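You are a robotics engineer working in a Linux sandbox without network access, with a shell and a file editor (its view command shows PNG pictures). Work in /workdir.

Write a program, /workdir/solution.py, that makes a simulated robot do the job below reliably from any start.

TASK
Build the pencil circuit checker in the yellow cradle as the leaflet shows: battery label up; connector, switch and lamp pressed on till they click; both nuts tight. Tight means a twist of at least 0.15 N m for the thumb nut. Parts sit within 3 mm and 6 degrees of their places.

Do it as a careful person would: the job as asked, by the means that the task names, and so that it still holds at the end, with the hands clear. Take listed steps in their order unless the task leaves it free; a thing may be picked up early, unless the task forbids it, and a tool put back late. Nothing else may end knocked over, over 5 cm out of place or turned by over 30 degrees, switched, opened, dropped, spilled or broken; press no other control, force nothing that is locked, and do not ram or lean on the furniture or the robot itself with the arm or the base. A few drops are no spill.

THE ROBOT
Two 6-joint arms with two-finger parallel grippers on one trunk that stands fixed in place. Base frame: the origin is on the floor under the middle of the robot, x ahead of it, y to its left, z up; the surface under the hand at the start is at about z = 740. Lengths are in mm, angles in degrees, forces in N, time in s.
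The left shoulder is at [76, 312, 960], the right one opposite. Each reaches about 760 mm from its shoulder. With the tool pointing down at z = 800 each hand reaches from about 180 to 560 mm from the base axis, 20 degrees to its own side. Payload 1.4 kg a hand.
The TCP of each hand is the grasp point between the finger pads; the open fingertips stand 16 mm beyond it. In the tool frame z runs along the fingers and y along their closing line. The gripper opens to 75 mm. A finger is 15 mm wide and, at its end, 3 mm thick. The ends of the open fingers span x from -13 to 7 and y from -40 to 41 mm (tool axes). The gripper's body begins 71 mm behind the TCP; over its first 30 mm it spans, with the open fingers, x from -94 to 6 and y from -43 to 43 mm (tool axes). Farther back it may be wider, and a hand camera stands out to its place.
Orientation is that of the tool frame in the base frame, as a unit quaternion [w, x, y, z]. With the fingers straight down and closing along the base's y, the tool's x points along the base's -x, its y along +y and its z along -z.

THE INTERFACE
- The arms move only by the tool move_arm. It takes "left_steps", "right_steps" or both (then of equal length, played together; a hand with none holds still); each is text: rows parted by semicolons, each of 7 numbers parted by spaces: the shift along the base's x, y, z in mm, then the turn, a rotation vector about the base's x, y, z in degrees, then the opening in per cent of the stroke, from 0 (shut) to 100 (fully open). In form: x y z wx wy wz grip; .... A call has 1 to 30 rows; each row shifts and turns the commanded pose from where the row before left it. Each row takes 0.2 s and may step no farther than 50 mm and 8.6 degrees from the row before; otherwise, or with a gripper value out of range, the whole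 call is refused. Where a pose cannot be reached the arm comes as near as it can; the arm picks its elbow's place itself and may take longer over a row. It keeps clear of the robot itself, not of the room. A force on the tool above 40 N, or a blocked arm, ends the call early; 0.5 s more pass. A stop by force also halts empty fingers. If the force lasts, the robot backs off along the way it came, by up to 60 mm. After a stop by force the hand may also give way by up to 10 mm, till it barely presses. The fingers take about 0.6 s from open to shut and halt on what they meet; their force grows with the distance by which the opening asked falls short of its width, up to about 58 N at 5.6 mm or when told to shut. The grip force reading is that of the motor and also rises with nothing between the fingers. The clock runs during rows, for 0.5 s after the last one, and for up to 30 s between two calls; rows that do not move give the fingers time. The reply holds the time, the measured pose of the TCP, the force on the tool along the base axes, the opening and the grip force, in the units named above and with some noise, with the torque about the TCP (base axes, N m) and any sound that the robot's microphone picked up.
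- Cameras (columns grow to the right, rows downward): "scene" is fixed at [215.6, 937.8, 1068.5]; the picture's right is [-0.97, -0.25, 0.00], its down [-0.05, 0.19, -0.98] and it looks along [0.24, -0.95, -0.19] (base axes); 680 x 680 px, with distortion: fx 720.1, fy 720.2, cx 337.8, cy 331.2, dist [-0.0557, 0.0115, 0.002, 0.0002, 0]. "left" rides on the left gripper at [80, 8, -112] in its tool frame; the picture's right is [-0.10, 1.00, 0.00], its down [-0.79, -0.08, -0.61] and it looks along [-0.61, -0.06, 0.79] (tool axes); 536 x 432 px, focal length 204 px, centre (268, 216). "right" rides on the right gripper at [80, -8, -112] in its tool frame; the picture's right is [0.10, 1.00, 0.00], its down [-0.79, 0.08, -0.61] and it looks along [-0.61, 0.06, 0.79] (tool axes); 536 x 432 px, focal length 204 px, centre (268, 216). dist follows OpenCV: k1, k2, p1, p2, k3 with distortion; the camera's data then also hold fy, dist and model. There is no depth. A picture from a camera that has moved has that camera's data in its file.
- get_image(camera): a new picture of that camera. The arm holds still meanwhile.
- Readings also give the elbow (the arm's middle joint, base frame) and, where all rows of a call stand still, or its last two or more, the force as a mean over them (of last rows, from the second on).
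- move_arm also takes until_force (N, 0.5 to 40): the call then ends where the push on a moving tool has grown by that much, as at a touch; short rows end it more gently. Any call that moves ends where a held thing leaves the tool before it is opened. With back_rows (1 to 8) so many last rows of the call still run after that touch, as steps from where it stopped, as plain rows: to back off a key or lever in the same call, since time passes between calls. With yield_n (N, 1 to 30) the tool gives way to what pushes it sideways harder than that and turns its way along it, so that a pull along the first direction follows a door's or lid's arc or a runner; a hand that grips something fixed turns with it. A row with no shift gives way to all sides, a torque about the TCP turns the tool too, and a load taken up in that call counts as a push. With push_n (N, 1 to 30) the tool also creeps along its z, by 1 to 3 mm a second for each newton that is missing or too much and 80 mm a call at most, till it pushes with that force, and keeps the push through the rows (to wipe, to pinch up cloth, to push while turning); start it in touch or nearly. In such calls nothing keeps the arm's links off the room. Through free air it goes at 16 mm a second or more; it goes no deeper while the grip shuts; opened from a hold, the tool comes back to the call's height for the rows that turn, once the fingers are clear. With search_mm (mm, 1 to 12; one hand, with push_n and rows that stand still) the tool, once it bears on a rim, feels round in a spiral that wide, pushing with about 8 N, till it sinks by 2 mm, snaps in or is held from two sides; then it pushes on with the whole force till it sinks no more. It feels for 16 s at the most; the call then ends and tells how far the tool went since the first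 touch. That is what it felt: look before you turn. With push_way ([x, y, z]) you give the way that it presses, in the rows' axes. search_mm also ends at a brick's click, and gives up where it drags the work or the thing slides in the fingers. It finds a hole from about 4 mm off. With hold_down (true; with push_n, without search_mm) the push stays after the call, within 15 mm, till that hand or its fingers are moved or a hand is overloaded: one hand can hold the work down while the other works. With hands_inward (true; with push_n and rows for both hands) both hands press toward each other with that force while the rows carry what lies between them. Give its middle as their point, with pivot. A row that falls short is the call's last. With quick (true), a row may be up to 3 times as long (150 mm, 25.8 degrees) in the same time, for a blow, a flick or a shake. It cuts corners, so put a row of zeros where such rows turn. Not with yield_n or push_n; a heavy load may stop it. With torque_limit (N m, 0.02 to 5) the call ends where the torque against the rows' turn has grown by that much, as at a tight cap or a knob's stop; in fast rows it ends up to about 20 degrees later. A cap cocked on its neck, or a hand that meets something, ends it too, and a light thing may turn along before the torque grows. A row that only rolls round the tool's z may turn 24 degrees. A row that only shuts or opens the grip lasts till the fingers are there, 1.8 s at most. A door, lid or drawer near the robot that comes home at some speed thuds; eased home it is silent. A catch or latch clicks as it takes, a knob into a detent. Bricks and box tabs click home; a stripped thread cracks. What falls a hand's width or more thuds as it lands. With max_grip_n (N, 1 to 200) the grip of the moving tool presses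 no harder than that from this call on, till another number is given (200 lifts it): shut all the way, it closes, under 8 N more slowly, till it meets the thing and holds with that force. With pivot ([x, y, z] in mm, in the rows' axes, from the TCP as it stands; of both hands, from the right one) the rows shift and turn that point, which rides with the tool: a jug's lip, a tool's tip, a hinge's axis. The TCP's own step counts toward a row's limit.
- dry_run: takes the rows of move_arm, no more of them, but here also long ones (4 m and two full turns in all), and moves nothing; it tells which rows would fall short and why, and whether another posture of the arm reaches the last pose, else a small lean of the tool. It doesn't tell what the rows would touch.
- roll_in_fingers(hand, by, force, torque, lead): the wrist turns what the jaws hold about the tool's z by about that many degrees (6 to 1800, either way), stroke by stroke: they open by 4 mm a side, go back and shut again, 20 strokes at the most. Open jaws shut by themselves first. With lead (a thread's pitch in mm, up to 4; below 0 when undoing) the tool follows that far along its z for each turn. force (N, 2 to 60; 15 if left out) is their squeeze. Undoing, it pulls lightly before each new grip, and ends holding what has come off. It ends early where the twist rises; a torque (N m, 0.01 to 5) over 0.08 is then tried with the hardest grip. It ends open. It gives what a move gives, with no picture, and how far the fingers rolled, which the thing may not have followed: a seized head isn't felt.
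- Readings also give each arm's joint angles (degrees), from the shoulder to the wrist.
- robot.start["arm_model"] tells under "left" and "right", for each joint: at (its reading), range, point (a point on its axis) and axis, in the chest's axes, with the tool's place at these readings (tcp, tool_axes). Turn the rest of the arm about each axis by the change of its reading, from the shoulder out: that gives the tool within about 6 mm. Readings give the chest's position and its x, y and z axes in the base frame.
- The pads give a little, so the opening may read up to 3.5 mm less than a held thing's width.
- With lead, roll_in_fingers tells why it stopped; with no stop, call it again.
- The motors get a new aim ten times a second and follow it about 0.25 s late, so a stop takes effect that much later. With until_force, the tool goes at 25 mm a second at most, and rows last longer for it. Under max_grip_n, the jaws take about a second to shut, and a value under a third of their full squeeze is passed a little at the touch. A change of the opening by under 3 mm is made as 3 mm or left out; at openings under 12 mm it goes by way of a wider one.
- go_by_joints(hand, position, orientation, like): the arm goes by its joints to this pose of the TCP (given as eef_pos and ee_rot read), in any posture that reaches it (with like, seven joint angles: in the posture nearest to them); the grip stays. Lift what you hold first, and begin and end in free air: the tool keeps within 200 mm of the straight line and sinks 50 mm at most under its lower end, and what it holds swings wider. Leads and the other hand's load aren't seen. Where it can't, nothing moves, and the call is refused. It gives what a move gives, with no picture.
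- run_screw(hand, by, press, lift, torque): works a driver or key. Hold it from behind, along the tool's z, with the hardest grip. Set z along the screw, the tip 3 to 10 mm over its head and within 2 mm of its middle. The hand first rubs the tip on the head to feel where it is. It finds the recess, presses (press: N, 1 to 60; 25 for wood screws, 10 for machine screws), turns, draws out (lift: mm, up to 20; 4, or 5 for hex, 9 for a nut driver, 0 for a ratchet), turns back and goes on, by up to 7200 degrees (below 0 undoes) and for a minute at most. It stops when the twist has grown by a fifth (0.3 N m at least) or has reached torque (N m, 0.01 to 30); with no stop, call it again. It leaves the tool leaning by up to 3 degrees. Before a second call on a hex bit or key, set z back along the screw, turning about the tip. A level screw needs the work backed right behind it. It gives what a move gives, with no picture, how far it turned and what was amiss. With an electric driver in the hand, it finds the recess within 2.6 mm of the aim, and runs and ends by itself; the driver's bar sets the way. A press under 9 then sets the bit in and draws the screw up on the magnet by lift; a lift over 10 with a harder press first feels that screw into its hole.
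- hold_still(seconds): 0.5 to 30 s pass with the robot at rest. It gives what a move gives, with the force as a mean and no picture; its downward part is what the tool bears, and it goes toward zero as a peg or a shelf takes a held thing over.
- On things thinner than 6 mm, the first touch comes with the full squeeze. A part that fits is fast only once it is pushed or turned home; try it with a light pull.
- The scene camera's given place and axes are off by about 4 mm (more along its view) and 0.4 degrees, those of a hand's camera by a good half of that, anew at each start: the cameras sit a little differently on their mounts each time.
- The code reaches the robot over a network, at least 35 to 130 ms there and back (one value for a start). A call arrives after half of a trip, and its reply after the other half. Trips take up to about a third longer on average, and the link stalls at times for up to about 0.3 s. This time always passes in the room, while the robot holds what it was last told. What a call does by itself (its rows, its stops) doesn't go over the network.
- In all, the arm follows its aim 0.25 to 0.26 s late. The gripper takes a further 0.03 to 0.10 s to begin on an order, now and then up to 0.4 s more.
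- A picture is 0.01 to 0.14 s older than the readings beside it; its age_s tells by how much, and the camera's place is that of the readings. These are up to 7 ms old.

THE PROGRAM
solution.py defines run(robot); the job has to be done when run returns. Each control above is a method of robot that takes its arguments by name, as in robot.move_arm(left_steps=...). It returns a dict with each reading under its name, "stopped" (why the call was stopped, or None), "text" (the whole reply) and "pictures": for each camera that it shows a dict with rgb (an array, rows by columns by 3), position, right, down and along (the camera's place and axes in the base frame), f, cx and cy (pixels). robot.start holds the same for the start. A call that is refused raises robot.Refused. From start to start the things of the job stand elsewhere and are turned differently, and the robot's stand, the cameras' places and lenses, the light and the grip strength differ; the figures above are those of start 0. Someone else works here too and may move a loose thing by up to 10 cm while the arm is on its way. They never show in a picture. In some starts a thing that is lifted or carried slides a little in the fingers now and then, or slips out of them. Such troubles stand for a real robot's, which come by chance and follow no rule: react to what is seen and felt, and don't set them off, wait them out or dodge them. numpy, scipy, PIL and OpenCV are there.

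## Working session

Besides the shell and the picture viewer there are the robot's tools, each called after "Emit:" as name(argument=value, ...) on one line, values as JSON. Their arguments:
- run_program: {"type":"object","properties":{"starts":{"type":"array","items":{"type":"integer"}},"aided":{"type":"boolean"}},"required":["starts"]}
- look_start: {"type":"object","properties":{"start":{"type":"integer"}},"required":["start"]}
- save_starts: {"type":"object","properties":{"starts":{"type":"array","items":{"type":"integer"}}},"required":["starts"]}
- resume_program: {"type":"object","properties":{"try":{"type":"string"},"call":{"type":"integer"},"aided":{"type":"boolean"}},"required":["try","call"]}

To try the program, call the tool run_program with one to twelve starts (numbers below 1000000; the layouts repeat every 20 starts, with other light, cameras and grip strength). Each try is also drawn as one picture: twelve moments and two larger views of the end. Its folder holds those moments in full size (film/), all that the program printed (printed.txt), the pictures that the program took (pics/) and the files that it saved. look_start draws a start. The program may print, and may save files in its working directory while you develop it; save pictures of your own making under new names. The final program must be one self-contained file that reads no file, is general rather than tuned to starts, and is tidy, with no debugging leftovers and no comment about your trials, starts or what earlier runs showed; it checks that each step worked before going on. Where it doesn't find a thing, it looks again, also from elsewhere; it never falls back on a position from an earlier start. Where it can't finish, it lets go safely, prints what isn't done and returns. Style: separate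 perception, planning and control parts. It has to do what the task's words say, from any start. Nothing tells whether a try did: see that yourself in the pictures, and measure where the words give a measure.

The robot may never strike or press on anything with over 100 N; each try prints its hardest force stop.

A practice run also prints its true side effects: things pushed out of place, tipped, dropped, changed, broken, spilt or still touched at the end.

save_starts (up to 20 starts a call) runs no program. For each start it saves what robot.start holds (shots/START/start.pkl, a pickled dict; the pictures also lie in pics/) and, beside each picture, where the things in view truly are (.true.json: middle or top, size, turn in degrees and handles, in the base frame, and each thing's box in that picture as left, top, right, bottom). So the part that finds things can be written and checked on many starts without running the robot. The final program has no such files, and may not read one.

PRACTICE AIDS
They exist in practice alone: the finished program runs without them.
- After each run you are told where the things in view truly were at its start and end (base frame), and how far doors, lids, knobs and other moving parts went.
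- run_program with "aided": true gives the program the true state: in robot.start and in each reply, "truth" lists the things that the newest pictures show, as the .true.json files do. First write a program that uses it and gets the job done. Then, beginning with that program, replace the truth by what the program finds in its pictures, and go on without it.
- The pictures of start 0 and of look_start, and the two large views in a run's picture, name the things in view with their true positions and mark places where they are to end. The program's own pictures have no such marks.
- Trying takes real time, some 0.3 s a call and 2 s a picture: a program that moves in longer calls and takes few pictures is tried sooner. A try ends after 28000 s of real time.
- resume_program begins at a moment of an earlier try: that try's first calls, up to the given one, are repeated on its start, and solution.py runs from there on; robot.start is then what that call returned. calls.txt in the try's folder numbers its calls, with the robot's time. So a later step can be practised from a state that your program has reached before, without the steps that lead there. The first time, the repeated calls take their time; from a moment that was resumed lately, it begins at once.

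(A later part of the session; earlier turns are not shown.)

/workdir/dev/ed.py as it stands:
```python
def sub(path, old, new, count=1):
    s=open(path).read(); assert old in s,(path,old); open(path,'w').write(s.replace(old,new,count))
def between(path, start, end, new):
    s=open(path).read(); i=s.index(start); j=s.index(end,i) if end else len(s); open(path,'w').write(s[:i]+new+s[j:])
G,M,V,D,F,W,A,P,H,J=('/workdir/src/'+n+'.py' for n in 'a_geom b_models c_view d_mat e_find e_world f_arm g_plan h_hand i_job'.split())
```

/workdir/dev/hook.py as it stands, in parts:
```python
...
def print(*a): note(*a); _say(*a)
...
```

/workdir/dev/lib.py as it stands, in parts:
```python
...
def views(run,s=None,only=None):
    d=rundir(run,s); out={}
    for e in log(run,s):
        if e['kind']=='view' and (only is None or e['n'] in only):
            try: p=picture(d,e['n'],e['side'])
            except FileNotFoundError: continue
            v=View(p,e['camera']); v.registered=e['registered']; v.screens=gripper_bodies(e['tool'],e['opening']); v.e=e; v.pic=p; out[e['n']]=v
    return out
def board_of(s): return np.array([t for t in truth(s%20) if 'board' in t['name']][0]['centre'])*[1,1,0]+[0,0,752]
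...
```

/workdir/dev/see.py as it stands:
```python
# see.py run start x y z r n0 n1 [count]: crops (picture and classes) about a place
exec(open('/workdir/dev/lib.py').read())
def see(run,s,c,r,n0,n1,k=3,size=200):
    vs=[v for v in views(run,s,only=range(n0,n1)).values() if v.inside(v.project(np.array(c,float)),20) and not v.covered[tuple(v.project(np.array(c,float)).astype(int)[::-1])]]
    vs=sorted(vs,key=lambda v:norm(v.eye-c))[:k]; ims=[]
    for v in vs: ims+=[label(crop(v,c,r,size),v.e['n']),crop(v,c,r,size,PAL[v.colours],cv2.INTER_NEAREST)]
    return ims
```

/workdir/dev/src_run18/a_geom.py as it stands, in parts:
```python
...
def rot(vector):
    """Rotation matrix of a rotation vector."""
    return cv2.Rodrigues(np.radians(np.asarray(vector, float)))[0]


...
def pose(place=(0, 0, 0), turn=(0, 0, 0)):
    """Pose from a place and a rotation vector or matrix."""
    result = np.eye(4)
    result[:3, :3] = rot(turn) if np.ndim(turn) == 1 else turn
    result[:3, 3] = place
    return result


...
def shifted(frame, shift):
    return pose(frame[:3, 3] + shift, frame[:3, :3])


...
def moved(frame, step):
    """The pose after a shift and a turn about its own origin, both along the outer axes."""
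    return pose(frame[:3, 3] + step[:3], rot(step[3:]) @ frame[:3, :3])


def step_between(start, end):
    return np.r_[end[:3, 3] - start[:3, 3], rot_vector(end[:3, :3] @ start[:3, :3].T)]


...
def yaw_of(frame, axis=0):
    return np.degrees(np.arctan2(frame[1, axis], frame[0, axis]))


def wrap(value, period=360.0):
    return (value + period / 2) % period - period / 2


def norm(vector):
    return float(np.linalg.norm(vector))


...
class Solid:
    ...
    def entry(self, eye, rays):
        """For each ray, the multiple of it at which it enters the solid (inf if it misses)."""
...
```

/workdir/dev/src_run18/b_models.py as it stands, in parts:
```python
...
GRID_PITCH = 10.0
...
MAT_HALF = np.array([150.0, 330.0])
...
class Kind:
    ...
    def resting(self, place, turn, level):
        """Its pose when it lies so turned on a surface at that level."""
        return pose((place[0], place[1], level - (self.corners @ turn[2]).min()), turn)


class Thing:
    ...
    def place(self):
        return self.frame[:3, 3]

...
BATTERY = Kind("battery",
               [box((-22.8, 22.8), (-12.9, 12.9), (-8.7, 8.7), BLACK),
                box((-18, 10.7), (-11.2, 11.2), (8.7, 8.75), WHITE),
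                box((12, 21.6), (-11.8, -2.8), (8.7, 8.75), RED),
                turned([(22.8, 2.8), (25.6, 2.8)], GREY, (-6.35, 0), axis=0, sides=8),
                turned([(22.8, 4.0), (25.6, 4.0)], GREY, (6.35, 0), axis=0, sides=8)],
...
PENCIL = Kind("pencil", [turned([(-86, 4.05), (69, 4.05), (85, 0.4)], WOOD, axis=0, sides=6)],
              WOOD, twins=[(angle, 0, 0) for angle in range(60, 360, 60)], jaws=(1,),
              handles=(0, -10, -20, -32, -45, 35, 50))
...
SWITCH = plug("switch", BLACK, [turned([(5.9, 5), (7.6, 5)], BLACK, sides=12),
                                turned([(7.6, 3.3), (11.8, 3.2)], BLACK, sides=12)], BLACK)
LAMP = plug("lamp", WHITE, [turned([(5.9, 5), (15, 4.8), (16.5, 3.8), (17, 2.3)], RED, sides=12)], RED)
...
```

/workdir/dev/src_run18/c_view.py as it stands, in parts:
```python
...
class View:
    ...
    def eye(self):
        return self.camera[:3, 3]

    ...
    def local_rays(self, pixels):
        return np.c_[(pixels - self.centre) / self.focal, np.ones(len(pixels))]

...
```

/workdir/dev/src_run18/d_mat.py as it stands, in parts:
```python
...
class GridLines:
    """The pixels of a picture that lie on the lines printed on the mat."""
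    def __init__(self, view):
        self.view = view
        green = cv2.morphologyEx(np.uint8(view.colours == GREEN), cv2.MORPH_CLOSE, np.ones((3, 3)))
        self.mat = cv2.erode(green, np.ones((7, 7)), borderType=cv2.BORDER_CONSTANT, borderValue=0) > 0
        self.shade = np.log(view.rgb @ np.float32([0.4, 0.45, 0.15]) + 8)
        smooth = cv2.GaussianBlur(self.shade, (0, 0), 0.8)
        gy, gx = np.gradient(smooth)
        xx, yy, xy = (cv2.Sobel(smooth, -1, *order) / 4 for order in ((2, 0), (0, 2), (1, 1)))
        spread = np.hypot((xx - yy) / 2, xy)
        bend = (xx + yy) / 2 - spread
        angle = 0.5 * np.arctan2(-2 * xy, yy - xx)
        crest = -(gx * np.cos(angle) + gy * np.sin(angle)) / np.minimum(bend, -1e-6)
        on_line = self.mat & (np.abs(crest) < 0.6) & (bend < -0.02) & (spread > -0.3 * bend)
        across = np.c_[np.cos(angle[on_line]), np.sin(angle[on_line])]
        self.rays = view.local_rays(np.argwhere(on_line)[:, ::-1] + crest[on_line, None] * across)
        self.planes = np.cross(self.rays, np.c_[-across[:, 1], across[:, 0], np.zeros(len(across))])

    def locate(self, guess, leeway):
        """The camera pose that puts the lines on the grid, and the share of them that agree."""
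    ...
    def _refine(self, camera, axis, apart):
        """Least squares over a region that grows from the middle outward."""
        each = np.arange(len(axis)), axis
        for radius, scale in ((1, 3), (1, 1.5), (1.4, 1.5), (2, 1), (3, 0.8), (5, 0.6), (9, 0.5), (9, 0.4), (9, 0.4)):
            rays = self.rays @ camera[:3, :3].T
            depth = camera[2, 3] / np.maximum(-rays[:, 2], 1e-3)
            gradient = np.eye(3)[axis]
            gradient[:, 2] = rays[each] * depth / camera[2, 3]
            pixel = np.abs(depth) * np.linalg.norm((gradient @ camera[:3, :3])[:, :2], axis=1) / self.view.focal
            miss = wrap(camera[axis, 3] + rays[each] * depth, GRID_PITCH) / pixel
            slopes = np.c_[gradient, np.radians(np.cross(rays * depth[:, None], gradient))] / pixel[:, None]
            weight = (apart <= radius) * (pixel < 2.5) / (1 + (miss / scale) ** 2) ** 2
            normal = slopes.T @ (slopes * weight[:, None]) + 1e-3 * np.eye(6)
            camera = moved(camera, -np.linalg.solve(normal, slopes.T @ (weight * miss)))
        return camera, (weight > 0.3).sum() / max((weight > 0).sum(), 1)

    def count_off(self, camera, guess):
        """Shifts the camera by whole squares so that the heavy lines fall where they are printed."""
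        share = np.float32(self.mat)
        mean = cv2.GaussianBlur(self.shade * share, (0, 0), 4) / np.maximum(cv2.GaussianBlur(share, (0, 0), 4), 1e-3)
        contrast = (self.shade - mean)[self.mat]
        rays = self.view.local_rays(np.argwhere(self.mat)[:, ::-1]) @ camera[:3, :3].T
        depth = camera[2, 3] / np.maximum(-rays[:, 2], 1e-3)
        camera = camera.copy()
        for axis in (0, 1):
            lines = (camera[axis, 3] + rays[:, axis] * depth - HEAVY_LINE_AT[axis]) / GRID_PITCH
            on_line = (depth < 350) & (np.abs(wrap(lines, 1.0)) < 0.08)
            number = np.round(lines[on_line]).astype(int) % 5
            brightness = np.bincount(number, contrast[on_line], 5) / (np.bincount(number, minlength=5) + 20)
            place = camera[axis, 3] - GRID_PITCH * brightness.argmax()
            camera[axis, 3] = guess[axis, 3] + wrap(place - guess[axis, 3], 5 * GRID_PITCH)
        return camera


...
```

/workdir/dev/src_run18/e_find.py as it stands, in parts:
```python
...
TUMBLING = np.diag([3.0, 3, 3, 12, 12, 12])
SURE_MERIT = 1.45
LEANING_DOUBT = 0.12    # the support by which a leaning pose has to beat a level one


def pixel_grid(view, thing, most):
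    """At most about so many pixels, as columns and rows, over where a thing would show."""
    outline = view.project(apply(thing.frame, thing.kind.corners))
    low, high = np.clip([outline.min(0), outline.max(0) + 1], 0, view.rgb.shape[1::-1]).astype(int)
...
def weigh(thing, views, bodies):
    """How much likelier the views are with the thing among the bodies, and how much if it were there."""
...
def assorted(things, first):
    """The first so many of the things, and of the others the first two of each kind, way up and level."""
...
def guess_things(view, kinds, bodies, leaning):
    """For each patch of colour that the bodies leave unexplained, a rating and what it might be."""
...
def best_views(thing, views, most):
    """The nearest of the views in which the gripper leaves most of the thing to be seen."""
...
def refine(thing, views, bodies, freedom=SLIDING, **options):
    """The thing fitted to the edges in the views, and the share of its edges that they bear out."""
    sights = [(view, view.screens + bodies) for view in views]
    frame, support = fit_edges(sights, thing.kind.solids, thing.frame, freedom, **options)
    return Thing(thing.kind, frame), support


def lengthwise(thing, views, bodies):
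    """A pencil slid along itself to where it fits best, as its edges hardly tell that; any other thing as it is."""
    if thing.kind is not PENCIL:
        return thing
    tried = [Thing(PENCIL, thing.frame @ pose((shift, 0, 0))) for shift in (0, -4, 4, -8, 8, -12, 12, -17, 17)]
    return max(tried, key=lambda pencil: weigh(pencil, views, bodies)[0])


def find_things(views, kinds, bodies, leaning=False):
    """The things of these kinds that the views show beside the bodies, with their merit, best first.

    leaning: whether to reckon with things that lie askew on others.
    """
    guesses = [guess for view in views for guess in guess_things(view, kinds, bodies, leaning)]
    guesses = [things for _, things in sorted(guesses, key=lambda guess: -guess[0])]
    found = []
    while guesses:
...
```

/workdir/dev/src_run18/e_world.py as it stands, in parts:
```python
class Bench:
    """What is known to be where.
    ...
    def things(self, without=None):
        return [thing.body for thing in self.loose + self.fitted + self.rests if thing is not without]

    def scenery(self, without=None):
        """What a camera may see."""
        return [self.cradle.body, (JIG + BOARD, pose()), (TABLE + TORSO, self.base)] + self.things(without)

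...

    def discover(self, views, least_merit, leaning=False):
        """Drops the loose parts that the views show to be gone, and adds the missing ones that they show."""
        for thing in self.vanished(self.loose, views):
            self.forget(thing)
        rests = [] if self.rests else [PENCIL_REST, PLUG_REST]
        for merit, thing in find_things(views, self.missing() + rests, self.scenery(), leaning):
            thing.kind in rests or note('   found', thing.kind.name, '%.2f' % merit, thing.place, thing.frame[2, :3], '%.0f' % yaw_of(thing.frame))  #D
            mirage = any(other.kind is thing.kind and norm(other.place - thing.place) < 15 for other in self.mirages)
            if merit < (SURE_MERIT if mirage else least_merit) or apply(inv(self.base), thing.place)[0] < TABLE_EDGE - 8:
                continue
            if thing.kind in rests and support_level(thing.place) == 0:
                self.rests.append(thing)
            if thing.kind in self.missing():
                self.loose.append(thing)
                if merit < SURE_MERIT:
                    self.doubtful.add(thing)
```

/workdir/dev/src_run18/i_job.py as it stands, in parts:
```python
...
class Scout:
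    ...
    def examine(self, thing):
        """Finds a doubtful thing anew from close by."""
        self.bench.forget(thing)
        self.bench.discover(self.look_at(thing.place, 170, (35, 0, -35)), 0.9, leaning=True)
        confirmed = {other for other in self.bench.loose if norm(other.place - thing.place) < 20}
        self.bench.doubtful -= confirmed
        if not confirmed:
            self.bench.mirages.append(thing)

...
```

View /workdir/v/a.png

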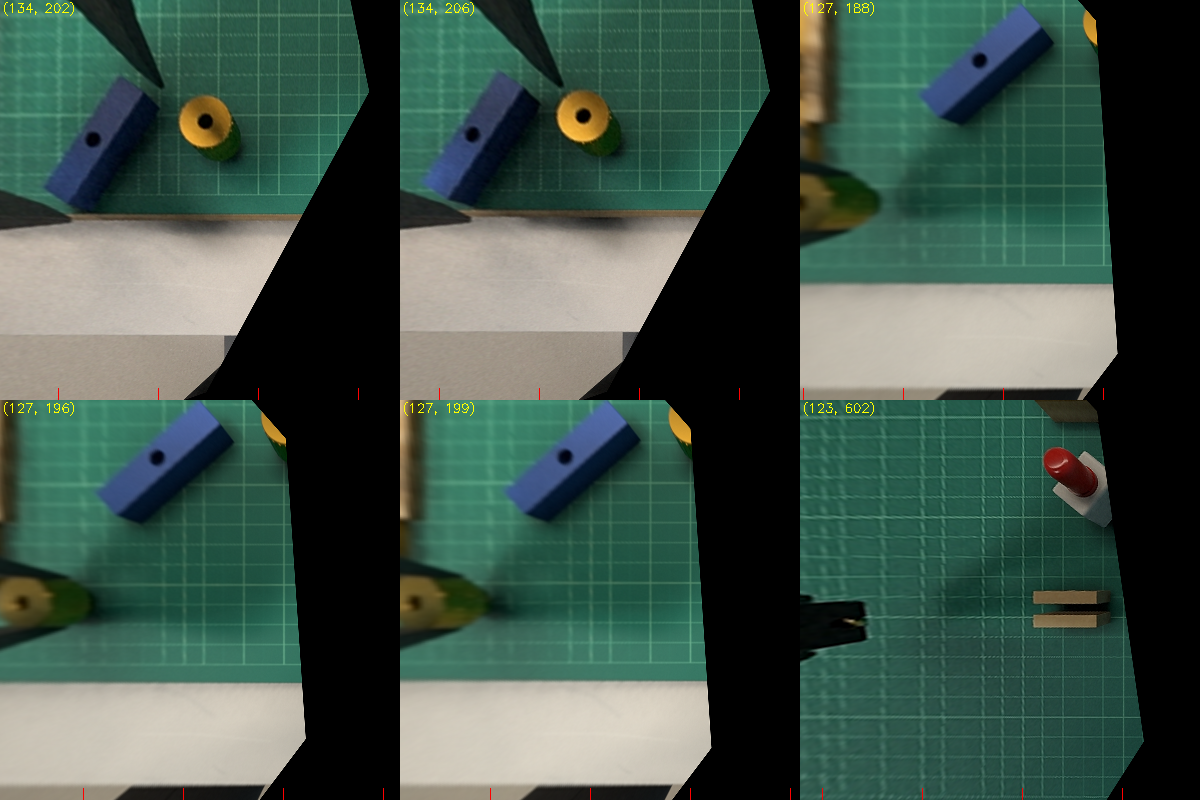

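```bash
cd /workdir && cat > /tmp/e.py <<'EOF'
exec(open('dev/ed.py').read())
# registration
sub(D,'''        """Shifts the camera by whole squares so that the heavy lines fall where they are printed."""''',
'''        """Shifts the camera by whole squares to suit the heavy lines, or the guess where they are faint."""''')
sub(D,'''            place = camera[axis, 3] - GRID_PITCH * brightness.argmax()
            camera[axis, 3] = guess[axis, 3] + wrap(place - guess[axis, 3], 5 * GRID_PITCH)
''','''            misses = wrap(camera[axis, 3] - GRID_PITCH * np.arange(5) - guess[axis, 3], 5 * GRID_PITCH)
            merit = brightness / np.abs(brightness).max(initial=1e-6) - 0.03 * np.minimum(np.abs(misses), 12)
            camera[axis, 3] = guess[axis, 3] + misses[merit.argmax()]
''')
sub(D,'''        self.rays = view.local_rays(np.argwhere(on_line)''','''        self.strengths = np.minimum(-bend[on_line], 0.1) ** 2
        self.rays = view.local_rays(np.argwhere(on_line)''')
sub(D,'return camera, (weight > 0.3).sum() / max((weight > 0).sum(), 1)','return camera, self.strengths[weight > 0.3].sum() / (self.strengths[weight > 0].sum() + 0.01)')
# finder
between(F,'def find_things(',None,'''def rated(thing, views, bodies, leaning=False):
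    """The fit of a thing to the views, level or leaning."""
    if leaning:
        thing, support = refine(thing, views, bodies, TUMBLING, reaches=(7, 6, 5, 4, 3, 2, 1.5))
        support -= LEANING_DOUBT
    else:
        thing, support = refine(lengthwise(thing, views, bodies), views, bodies)
    gain, due = weigh(thing, views, bodies)
    return Fit(gain * (1 + support), gain / (due + 100), support, thing)


def polished(fit, views, bodies):
    """The best fit near one, as its edges may have caught on the wrong ones."""
    for _ in range(2):
        if fit.support > 0.45 or fit.colouring < 0.4 or fit.thing.kind is PENCIL:
            break
        others = [rated(Thing(fit.thing.kind, moved(fit.thing.frame, jolt)), views, bodies) for jolt in JOLTS]
        best = max(others, key=lambda other: other.score)
        if best.score < 1.03 * fit.score:
            break
        fit = best
    return fit


def find_things(views, kinds, bodies, leaning=False, hints=()):
    """The things of these kinds that the views show beside the bodies, with their merit, best first.

    leaning: whether to reckon with things that lie askew on others.
    hints: things that may be there.
    """
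    guesses = [guess for view in views for guess in guess_things(view, kinds, bodies, leaning)]
    guesses = [[hint] for hint in hints] + [things for _, things in sorted(guesses, key=lambda guess: -guess[0])]
    found = []
    while guesses:
        leader = guesses[0][0]
        known, sights = bodies + [thing.body for _, thing in found], best_views(leader, views, 3)
        gain, due = weigh(leader, sights, known)
        if gain < (-0.2 if leaning else 0.2) * due + 30:
            del guesses[0]
            continue
        rivals = [thing for things in guesses for thing in things
                  if thing.kind.telltale == leader.kind.telltale and norm(things[0].place - leader.place) < 24]
        guesses = [things for things in guesses if things[0] not in rivals]
        rivals.sort(key=lambda thing: (thing not in hints, -weigh(thing, sights, known)[0]))
        fits = [rated(thing, sights, known) for thing in list(assorted(rivals, 4))[:8]]
        fits.sort(key=lambda fit: -fit.score)
        fits[0] = polished(fits[0], sights, known)
        fits += [rated(fit.thing, sights, known, leaning) for fit in fits[:5] if leaning]
        _, colouring, support, thing = max(fits, key=lambda fit: fit.score)
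        astray = np.clip((np.abs(thing.place[:2]) - MAT_HALF).max() / 150, 0, 0.3)
        if colouring > (0.4 if leaning else 0.5) and support > 0.2:
            found.append((min(colouring, 1.0) + support - astray, thing))
    return sorted(found, key=lambda entry: -entry[0])
''')
sub(F,'''LEANING_DOUBT = 0.12    # the support by which a leaning pose has to beat a level one
''','''LEANING_DOUBT = 0.12    # the support by which a leaning pose has to beat a level one
JOLTS = np.vstack([4.5 * np.eye(6)[:2], -4.5 * np.eye(6)[:2], np.outer((30, -30, 90, -90, 180), np.eye(6)[5])])

# colouring and support: how far the pictures' colours and edges bear the thing out, from 0 to about 1.
Fit = collections.namedtuple("Fit", "score colouring support thing")
''')
sub(W,'def discover(self, views, least_merit, leaning=False):','def discover(self, views, least_merit, leaning=False, hints=()):')
sub(W,'self.scenery(), leaning):','self.scenery(), leaning, hints):')
sub(J,'(35, 0, -35)), 0.9, leaning=True)','(35, 0, -35)), 0.9, leaning=True, hints=[thing])')
EOF
python3 /tmp/e.py; cat > /tmp/t.py <<'EOF'
exec(open('dev/see.py').read())
for s,ns,k in ((120,(36,38,40),BATTERY),(127,(687,689,691),SWITCH),(132,(656,658,660),LAMP)):
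    vs=list(views(18,s,only=ns).values()); B=Bench(); B.base=pose(-board_of(s)); t0=time.time()
    for m,t in find_things(vs,[k],B.scenery(),True): print(s,'%.2f'%m,t.place,t.frame[2,:3],'%.0f'%yaw_of(t.frame),'%.1fs'%(time.time()-t0))
for t in [Thing(LAMP,LAMP.resting((190,-233),rot((0,0,y))@rot((90,0,0)),-12)) for y in range(0,360,30)]:
    f=rated(t,vs,B.scenery())
    if f.colouring>0: print(f[:3],f.thing.place)
rng=np.random.default_rng(0)
for s,n,dy in ((120,381,0),(120,649,0),(120,1068,0),(121,98,0),(123,595,0),(128,595,0),(134,202,-10),(127,188,-10),(127,196,20),(123,602,-10)):
    v=views(18,s,only=[n])[n]; v.camera=shifted(v.camera,(0,dy,0)); L=GridLines(v); c,a=L.locate(v.camera,0); bad=[]
    for i in range(12):
        c2,a2=L.locate(moved(c,rng.normal(size=6)*[3,3,8,4,4,6]),0); e=step_between(c,c2)
        if norm(e[2:])>1: bad.append(a2)
    print(s,n,'%.2f'%a,'bad %.2f'%max(bad),(L.count_off(c,v.camera)-v.camera)[:2,3])
EOF
OMP_NUM_THREADS=1 python3 /tmp/t.py
```

```text
120 1.45 [ 47.94 255.05   8.7 ] [0. 0. 1.] -0 4.1s
127 1.22 [61.92 15.49 28.85] [0. 1. 0.] -175 9.3s
127 1.19 [ -72.67 -278.29   14.  ] [0. 0. 1.] -114 9.3s
127 1.05 [  22.43 -301.78   14.  ] [0. 0. 1.] 101 9.3s
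127 0.95 [34.08 31.55  7.85] [0. 1. 0.] 118 9.3s
127 0.86 [-11.48  13.64  16.85] [0. 1. 0.] -168 9.3s
127 0.82 [-36.82 -10.12  22.85] [-1.  0.  0.] 98 9.3s
127 0.73 [286.03 -30.1   -2.15] [-1.  0.  0.] -32 9.3s
132 1.27 [ 189.24 -235.09   -2.15] [-1.  0.  0.] 60 0.9s
(np.float64(186.32092514726838), np.float64(0.31983764740721726), np.float64(0.24585587852307053)) [ 190.45 -233.03   -4.15]
(np.float64(952.155166150373), np.float64(1.054241044822863), np.float64(0.2969181984776043)) [ 190.23 -234.46   -4.15]
(np.float64(179.69010917822686), np.float64(0.15384273300254667), np.float64(0.25228882821712395)) [ 190.09 -232.72   -4.15]
120 381 0.65 bad 0.28 [-0.23 -0.32]
120 649 0.69 bad 0.21 [ 0.03 -0.22]
120 1068 0.71 bad 0.25 [ 0.53 -0.15]
121 98 0.75 bad 0.17 [-0.31 -0.39]
123 595 0.75 bad 0.09 [-0.18 -1.3 ]
128 595 0.74 bad 0.26 [1.   0.24]
134 202 0.81 bad 0.24 [-0.  0.]
127 188 0.85 bad 0.11 [ 0. -0.]
127 196 0.86 bad 0.30 [0. 0.]
123 602 0.79 bad 0.19 [0. 0.]
```

```bash
cd /workdir; ls; wc -l src/*.py dev/hook.py; cat build.sh; cat tr.sh
```

```text
__pycache__
build.sh
dev
pics
runs
shots
solution.py
src
start0
tab.py
tr.sh
v
   142 src/a_geom.py
   191 src/b_models.py
   160 src/c_view.py
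   168 src/d_mat.py
   218 src/e_find.py
    57 src/e_world.py
   124 src/f_arm.py
   290 src/g_plan.py
   191 src/h_hand.py
   501 src/i_job.py
    36 dev/hook.py
  2078 total
#!/bin/sh
# build.sh [extra files]: src + extras + dev hooks
cd /workdir; cat src/*.py "$@" dev/hook.py > solution.py; python3 -m py_compile solution.py
#!/bin/sh
# tr.sh run start from to : part of a trace
sed -n "/$3/,/$4/p" /workdir/runs/$(printf %03d $1)_start$2/trace.txt | sed 's/array//g; s/  */ /g; s/\[ /[/g; s/ \]/]/g; s/-0\.\([] ]\)/0\1/g; s/\([0-9]\)\.\([] ,]\)/\1\2/g; s/, / /g; s/\([-[ ]\)0\./\1./g' | cut -c1-${5:-220}
```

```bash
cd /workdir; cat src/h_hand.py
```

```text
# ======================================================================================
# Control: one hand
# ======================================================================================

TRAVEL_LEVEL = 58.0
JOINT_STIFFNESS = np.radians([150, 350, 300, 20, 14, 10]) * 1000     # N mm per degree
JOINT_SLACK = np.array([0.7, 0, 0, 0, 1.0, 1.0])                     # play and friction that no weight takes up
ROW_GRAIN = np.repeat([0.1, 0.01], 3)                                # the robot rounds its rows to this
STILL = np.zeros(6)


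class Trouble(Exception):
    """A step did not go as it should."""


class Slip(Trouble):
    """A thing has left the fingers."""


class Snag(Trouble):
    """A thing that is lowered has come to rest short of its place."""


class Hand:
    """Moves one arm in terms of the true pose of its tool, which it keeps track of.

    tool: the true pose.  reading: the pose that the motors tell, in the base frame.
    aim: the reading that the arm would settle at if nothing held it back.
    held: the thing in the fingers, in the tool's frame.
    clicked: whether a click has been heard since this was last cleared.
    failures: poses at which something has gone wrong.
    """

    def __init__(self, robot, side):
        self.robot, self.side = robot, side
        self.kinematics = Kinematics(robot.start, side)
        self.calibration = Calibration(self.kinematics, pose((0, 0, TABLE_LEVEL - TABLE_IN_BASE)))
        self.mount = nominal_mount(side)
        self.angles = np.zeros(6)
        self.held, self.touching, self.parked, self.clicked = None, False, False, False
        self.partner, self.failures = None, []
        self._read(robot.start)
        self.aim, self.asked_opening = self.reading, self.opening

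    def _read(self, reply):
        self.reply = reply
        self.opening = reply[self.side + "_gripper_width"]
        self.grip_force = reply[self.side + "_grip_force"]
        self.torque = np.array(reply[self.side + "_ft_torque"])
        self.clicked |= any(sound in str(reply.get("heard")) for sound in ("snap", "click"))
        turn = Rotation.from_quat(np.roll(reply[self.side + "_ee_rot"], -1)).as_matrix()
        self.reading = pose(reply[self.side + "_eef_pos"], turn)
        angles = self.kinematics.solve(self.reading)
        self.calibration.stir(angles - self.angles)
        self.angles, self.tool = angles, self.calibration.true_pose(angles)

    @property
    def shoulder(self):
        return apply(self.calibration.base, self.kinematics.points[0])

    @property
    def gripping(self):
        return self.opening > self.asked_opening + 2.5

    def spare(self, tools):
        return self.calibration.spare(tools)

    def placing(self, frame):
        """The tool's pose that gives the held thing, or else the tool itself, that pose."""
        return frame @ inv(self.held.frame) if self.held else frame

    def photograph(self):
        return self.robot.get_image(camera=self.side)["pictures"][self.side]

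    def look(self):
        """A view from the hand's camera, which also tells where the tool truly is."""
        view = View(self.photograph())
        view.camera = self.tool @ self.mount
        register(view)
        if view.registered:
            self.tool = view.camera @ inv(self.mount)
            if not self.touching:
                self.calibration.learn(self.angles, self.tool)
        view.screens = gripper_bodies(self.tool, self.opening)
        return view

    def send(self, steps, openings=None, touching=False, heed=1.0, **options):
        """Runs rows of steps in the base frame and tells whether a torque limit ended them.

        heed: the share of what a free arm ends off its aim that is taken to last, not to be chance.
        """
        steps = np.diff(np.round(np.cumsum([STILL, *steps], axis=0) / ROW_GRAIN), axis=0) * ROW_GRAIN
        openings = np.clip(np.broadcast_to(self.asked_opening if openings is None else openings, len(steps)),
                           0, FULL_OPENING)
        rows = [" ".join(f"{value:.2f}" for value in (*step, 100 * opening / FULL_OPENING))
                for step, opening in zip(steps, openings)]
        for first in range(0, len(rows), 30):
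            try:
                self._read(self.robot.move_arm(**{self.side + "_steps": "; ".join(rows[first:first + 30])}, **options))
            except self.robot.Refused as refusal:
                self.aim = self.reading
                raise Trouble(f"a move was refused: {refusal}") from refusal
            stopped = self.reply["stopped"] or next((key for key in self.reply if "out of reach" in key), None)
            if stopped:
                break
        aim = self.reading if stopped else functools.reduce(moved, steps, self.aim)
        self.aim = aim if touching else moved(aim, heed * step_between(aim, self.reading))
        self.asked_opening, self.touching = openings[-1], touching
        if stopped and not any(word in stopped for word in ("torque", "twist")):
            raise (Slip if "left the tool" in stopped else Trouble)(stopped)
        return bool(stopped)

    def steps_through(self, postures, pace, turn=8.4):
        """The rows that lead through sets of joint angles."""
        readings = [self.aim] + [self.kinematics.chain(angles)[0] for angles in postures]
        steps = []
        for before, after in zip(readings, readings[1:]):
            step = step_between(before, after)
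            count = int(max(norm(step[:3]) / pace, norm(step[3:]) / turn)) + 1
            steps += [step / count] * count
        return steps

    def move(self, *tools, pace=8.0, turn=8.4, **options):
        """Goes through poses near by.  The robot also stops where a thing that was let go stays behind."""
        try:
            return self.send(self.steps_through(map(self.calibration.solve, tools), pace, turn) + [STILL], **options)
        except Slip:
            if self.held or self.gripping:
                raise
            return self.move(tools[-1], pace=pace, turn=turn, **options)

    def approach(self, target, heed=1.0):
        """Comes down to a pose near by with a dying sway, which leaves the joints in the middle of their slack."""
        angles = self.calibration.solve(target)
        above = self.calibration.solve(raised(target, 8)) - angles
        heights, sways = (1, 1, 1, 1, 0.8, 0.6, 0.4, 0.2, 0, 0), (1, -0.75, 0.6, -0.48, 0.38, -0.3, 0.22, -0.1, 0, 0)
        self.send(self.steps_through(angles + np.outer(heights, above) + np.outer(sways, JOINT_SLACK), 20), heed=heed)

    def travel(self, target, opening=None):
        """Sends the other hand out of the way and goes to a pose."""
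        self.partner.park()
        self.parked = False
        self._fly(target, opening)

    def park(self):
        if not self.parked:
            self._fly(self.calibration.base @ pointing_down((260, 430 if self.side == "left" else -430, 960)), None)
            self.parked = True

    def _fly(self, target, opening):
        """Goes up, across and down to a pose, and sets the opening once it is up."""
        swing = self.calibration.solve(target) - self.angles
        way = target[:3, 3] - self.tool[:3, 3]
        outline = np.vstack([GRIPPER_CORNERS, corners_of([self.held.body] if self.held else gripper_bodies(pose(), 75))])
        count = int(max(norm(way) / 30, np.abs(swing).max() / 5.5)) + 2
        path = []
        for share in (1 - np.cos(np.linspace(0, np.pi, count))) / 2:
            turn = self.calibration.true_pose(self.angles + share * swing)[:3, :3]
            waypoint = pose(self.tool[:3, 3] + share * way, turn)
            path.append(raised(waypoint, max(0.0, TRAVEL_LEVEL - apply(waypoint, outline)[:, 2].min())))
        rise = path[0][2, 3] - self.tool[2, 3]
        ascent = [raised(self.tool, height) for height in (2, 6, 14, 26, 40) if height < rise] + path[:int(rise > 10)]
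        descent = path[-1:] * int(path[-1][2, 3] > target[2, 3] + 5) + [target, target]
        steps = self.steps_through(map(self.calibration.solve, ascent + path + descent), pace=48.0)
        openings = np.full(len(steps), self.asked_opening if opening is None else opening)
        openings[:len(ascent)] = self.asked_opening
        self.send(steps, openings)

    def set_opening(self, opening, pace=FULL_OPENING, **options):
        count = max(1, int(abs(opening - self.asked_opening) / pace))
        openings = np.r_[np.linspace(self.asked_opening, opening, count + 1)[1:], opening]
        self.send([STILL] * (count + 1), openings, self.touching, **options)

    def release(self, opening):
        """Opens the fingers, and farther if they still squeeze something."""
        self.held = None
        for wider in (opening, opening + 4, opening + 8):
            with contextlib.suppress(Slip):
                self.set_opening(wider)
                if self.grip_force < 3 or self.opening < wider - 1:
                    return

    def lean(self, target, force):
        """Winds up the soft joints so that the tool, held at a pose, pushes with a force."""
        angles = self.calibration.solve(target)
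        reading, points, axes = self.kinematics.chain(angles)
        tips = apply(reading, (0, 0, FINGER_TIP - 3))
        windup = np.cross(axes, tips - points) @ force / JOINT_STIFFNESS
        self.send(self.steps_through([angles + windup], 5.0) + [STILL] * 2, touching=True)
```

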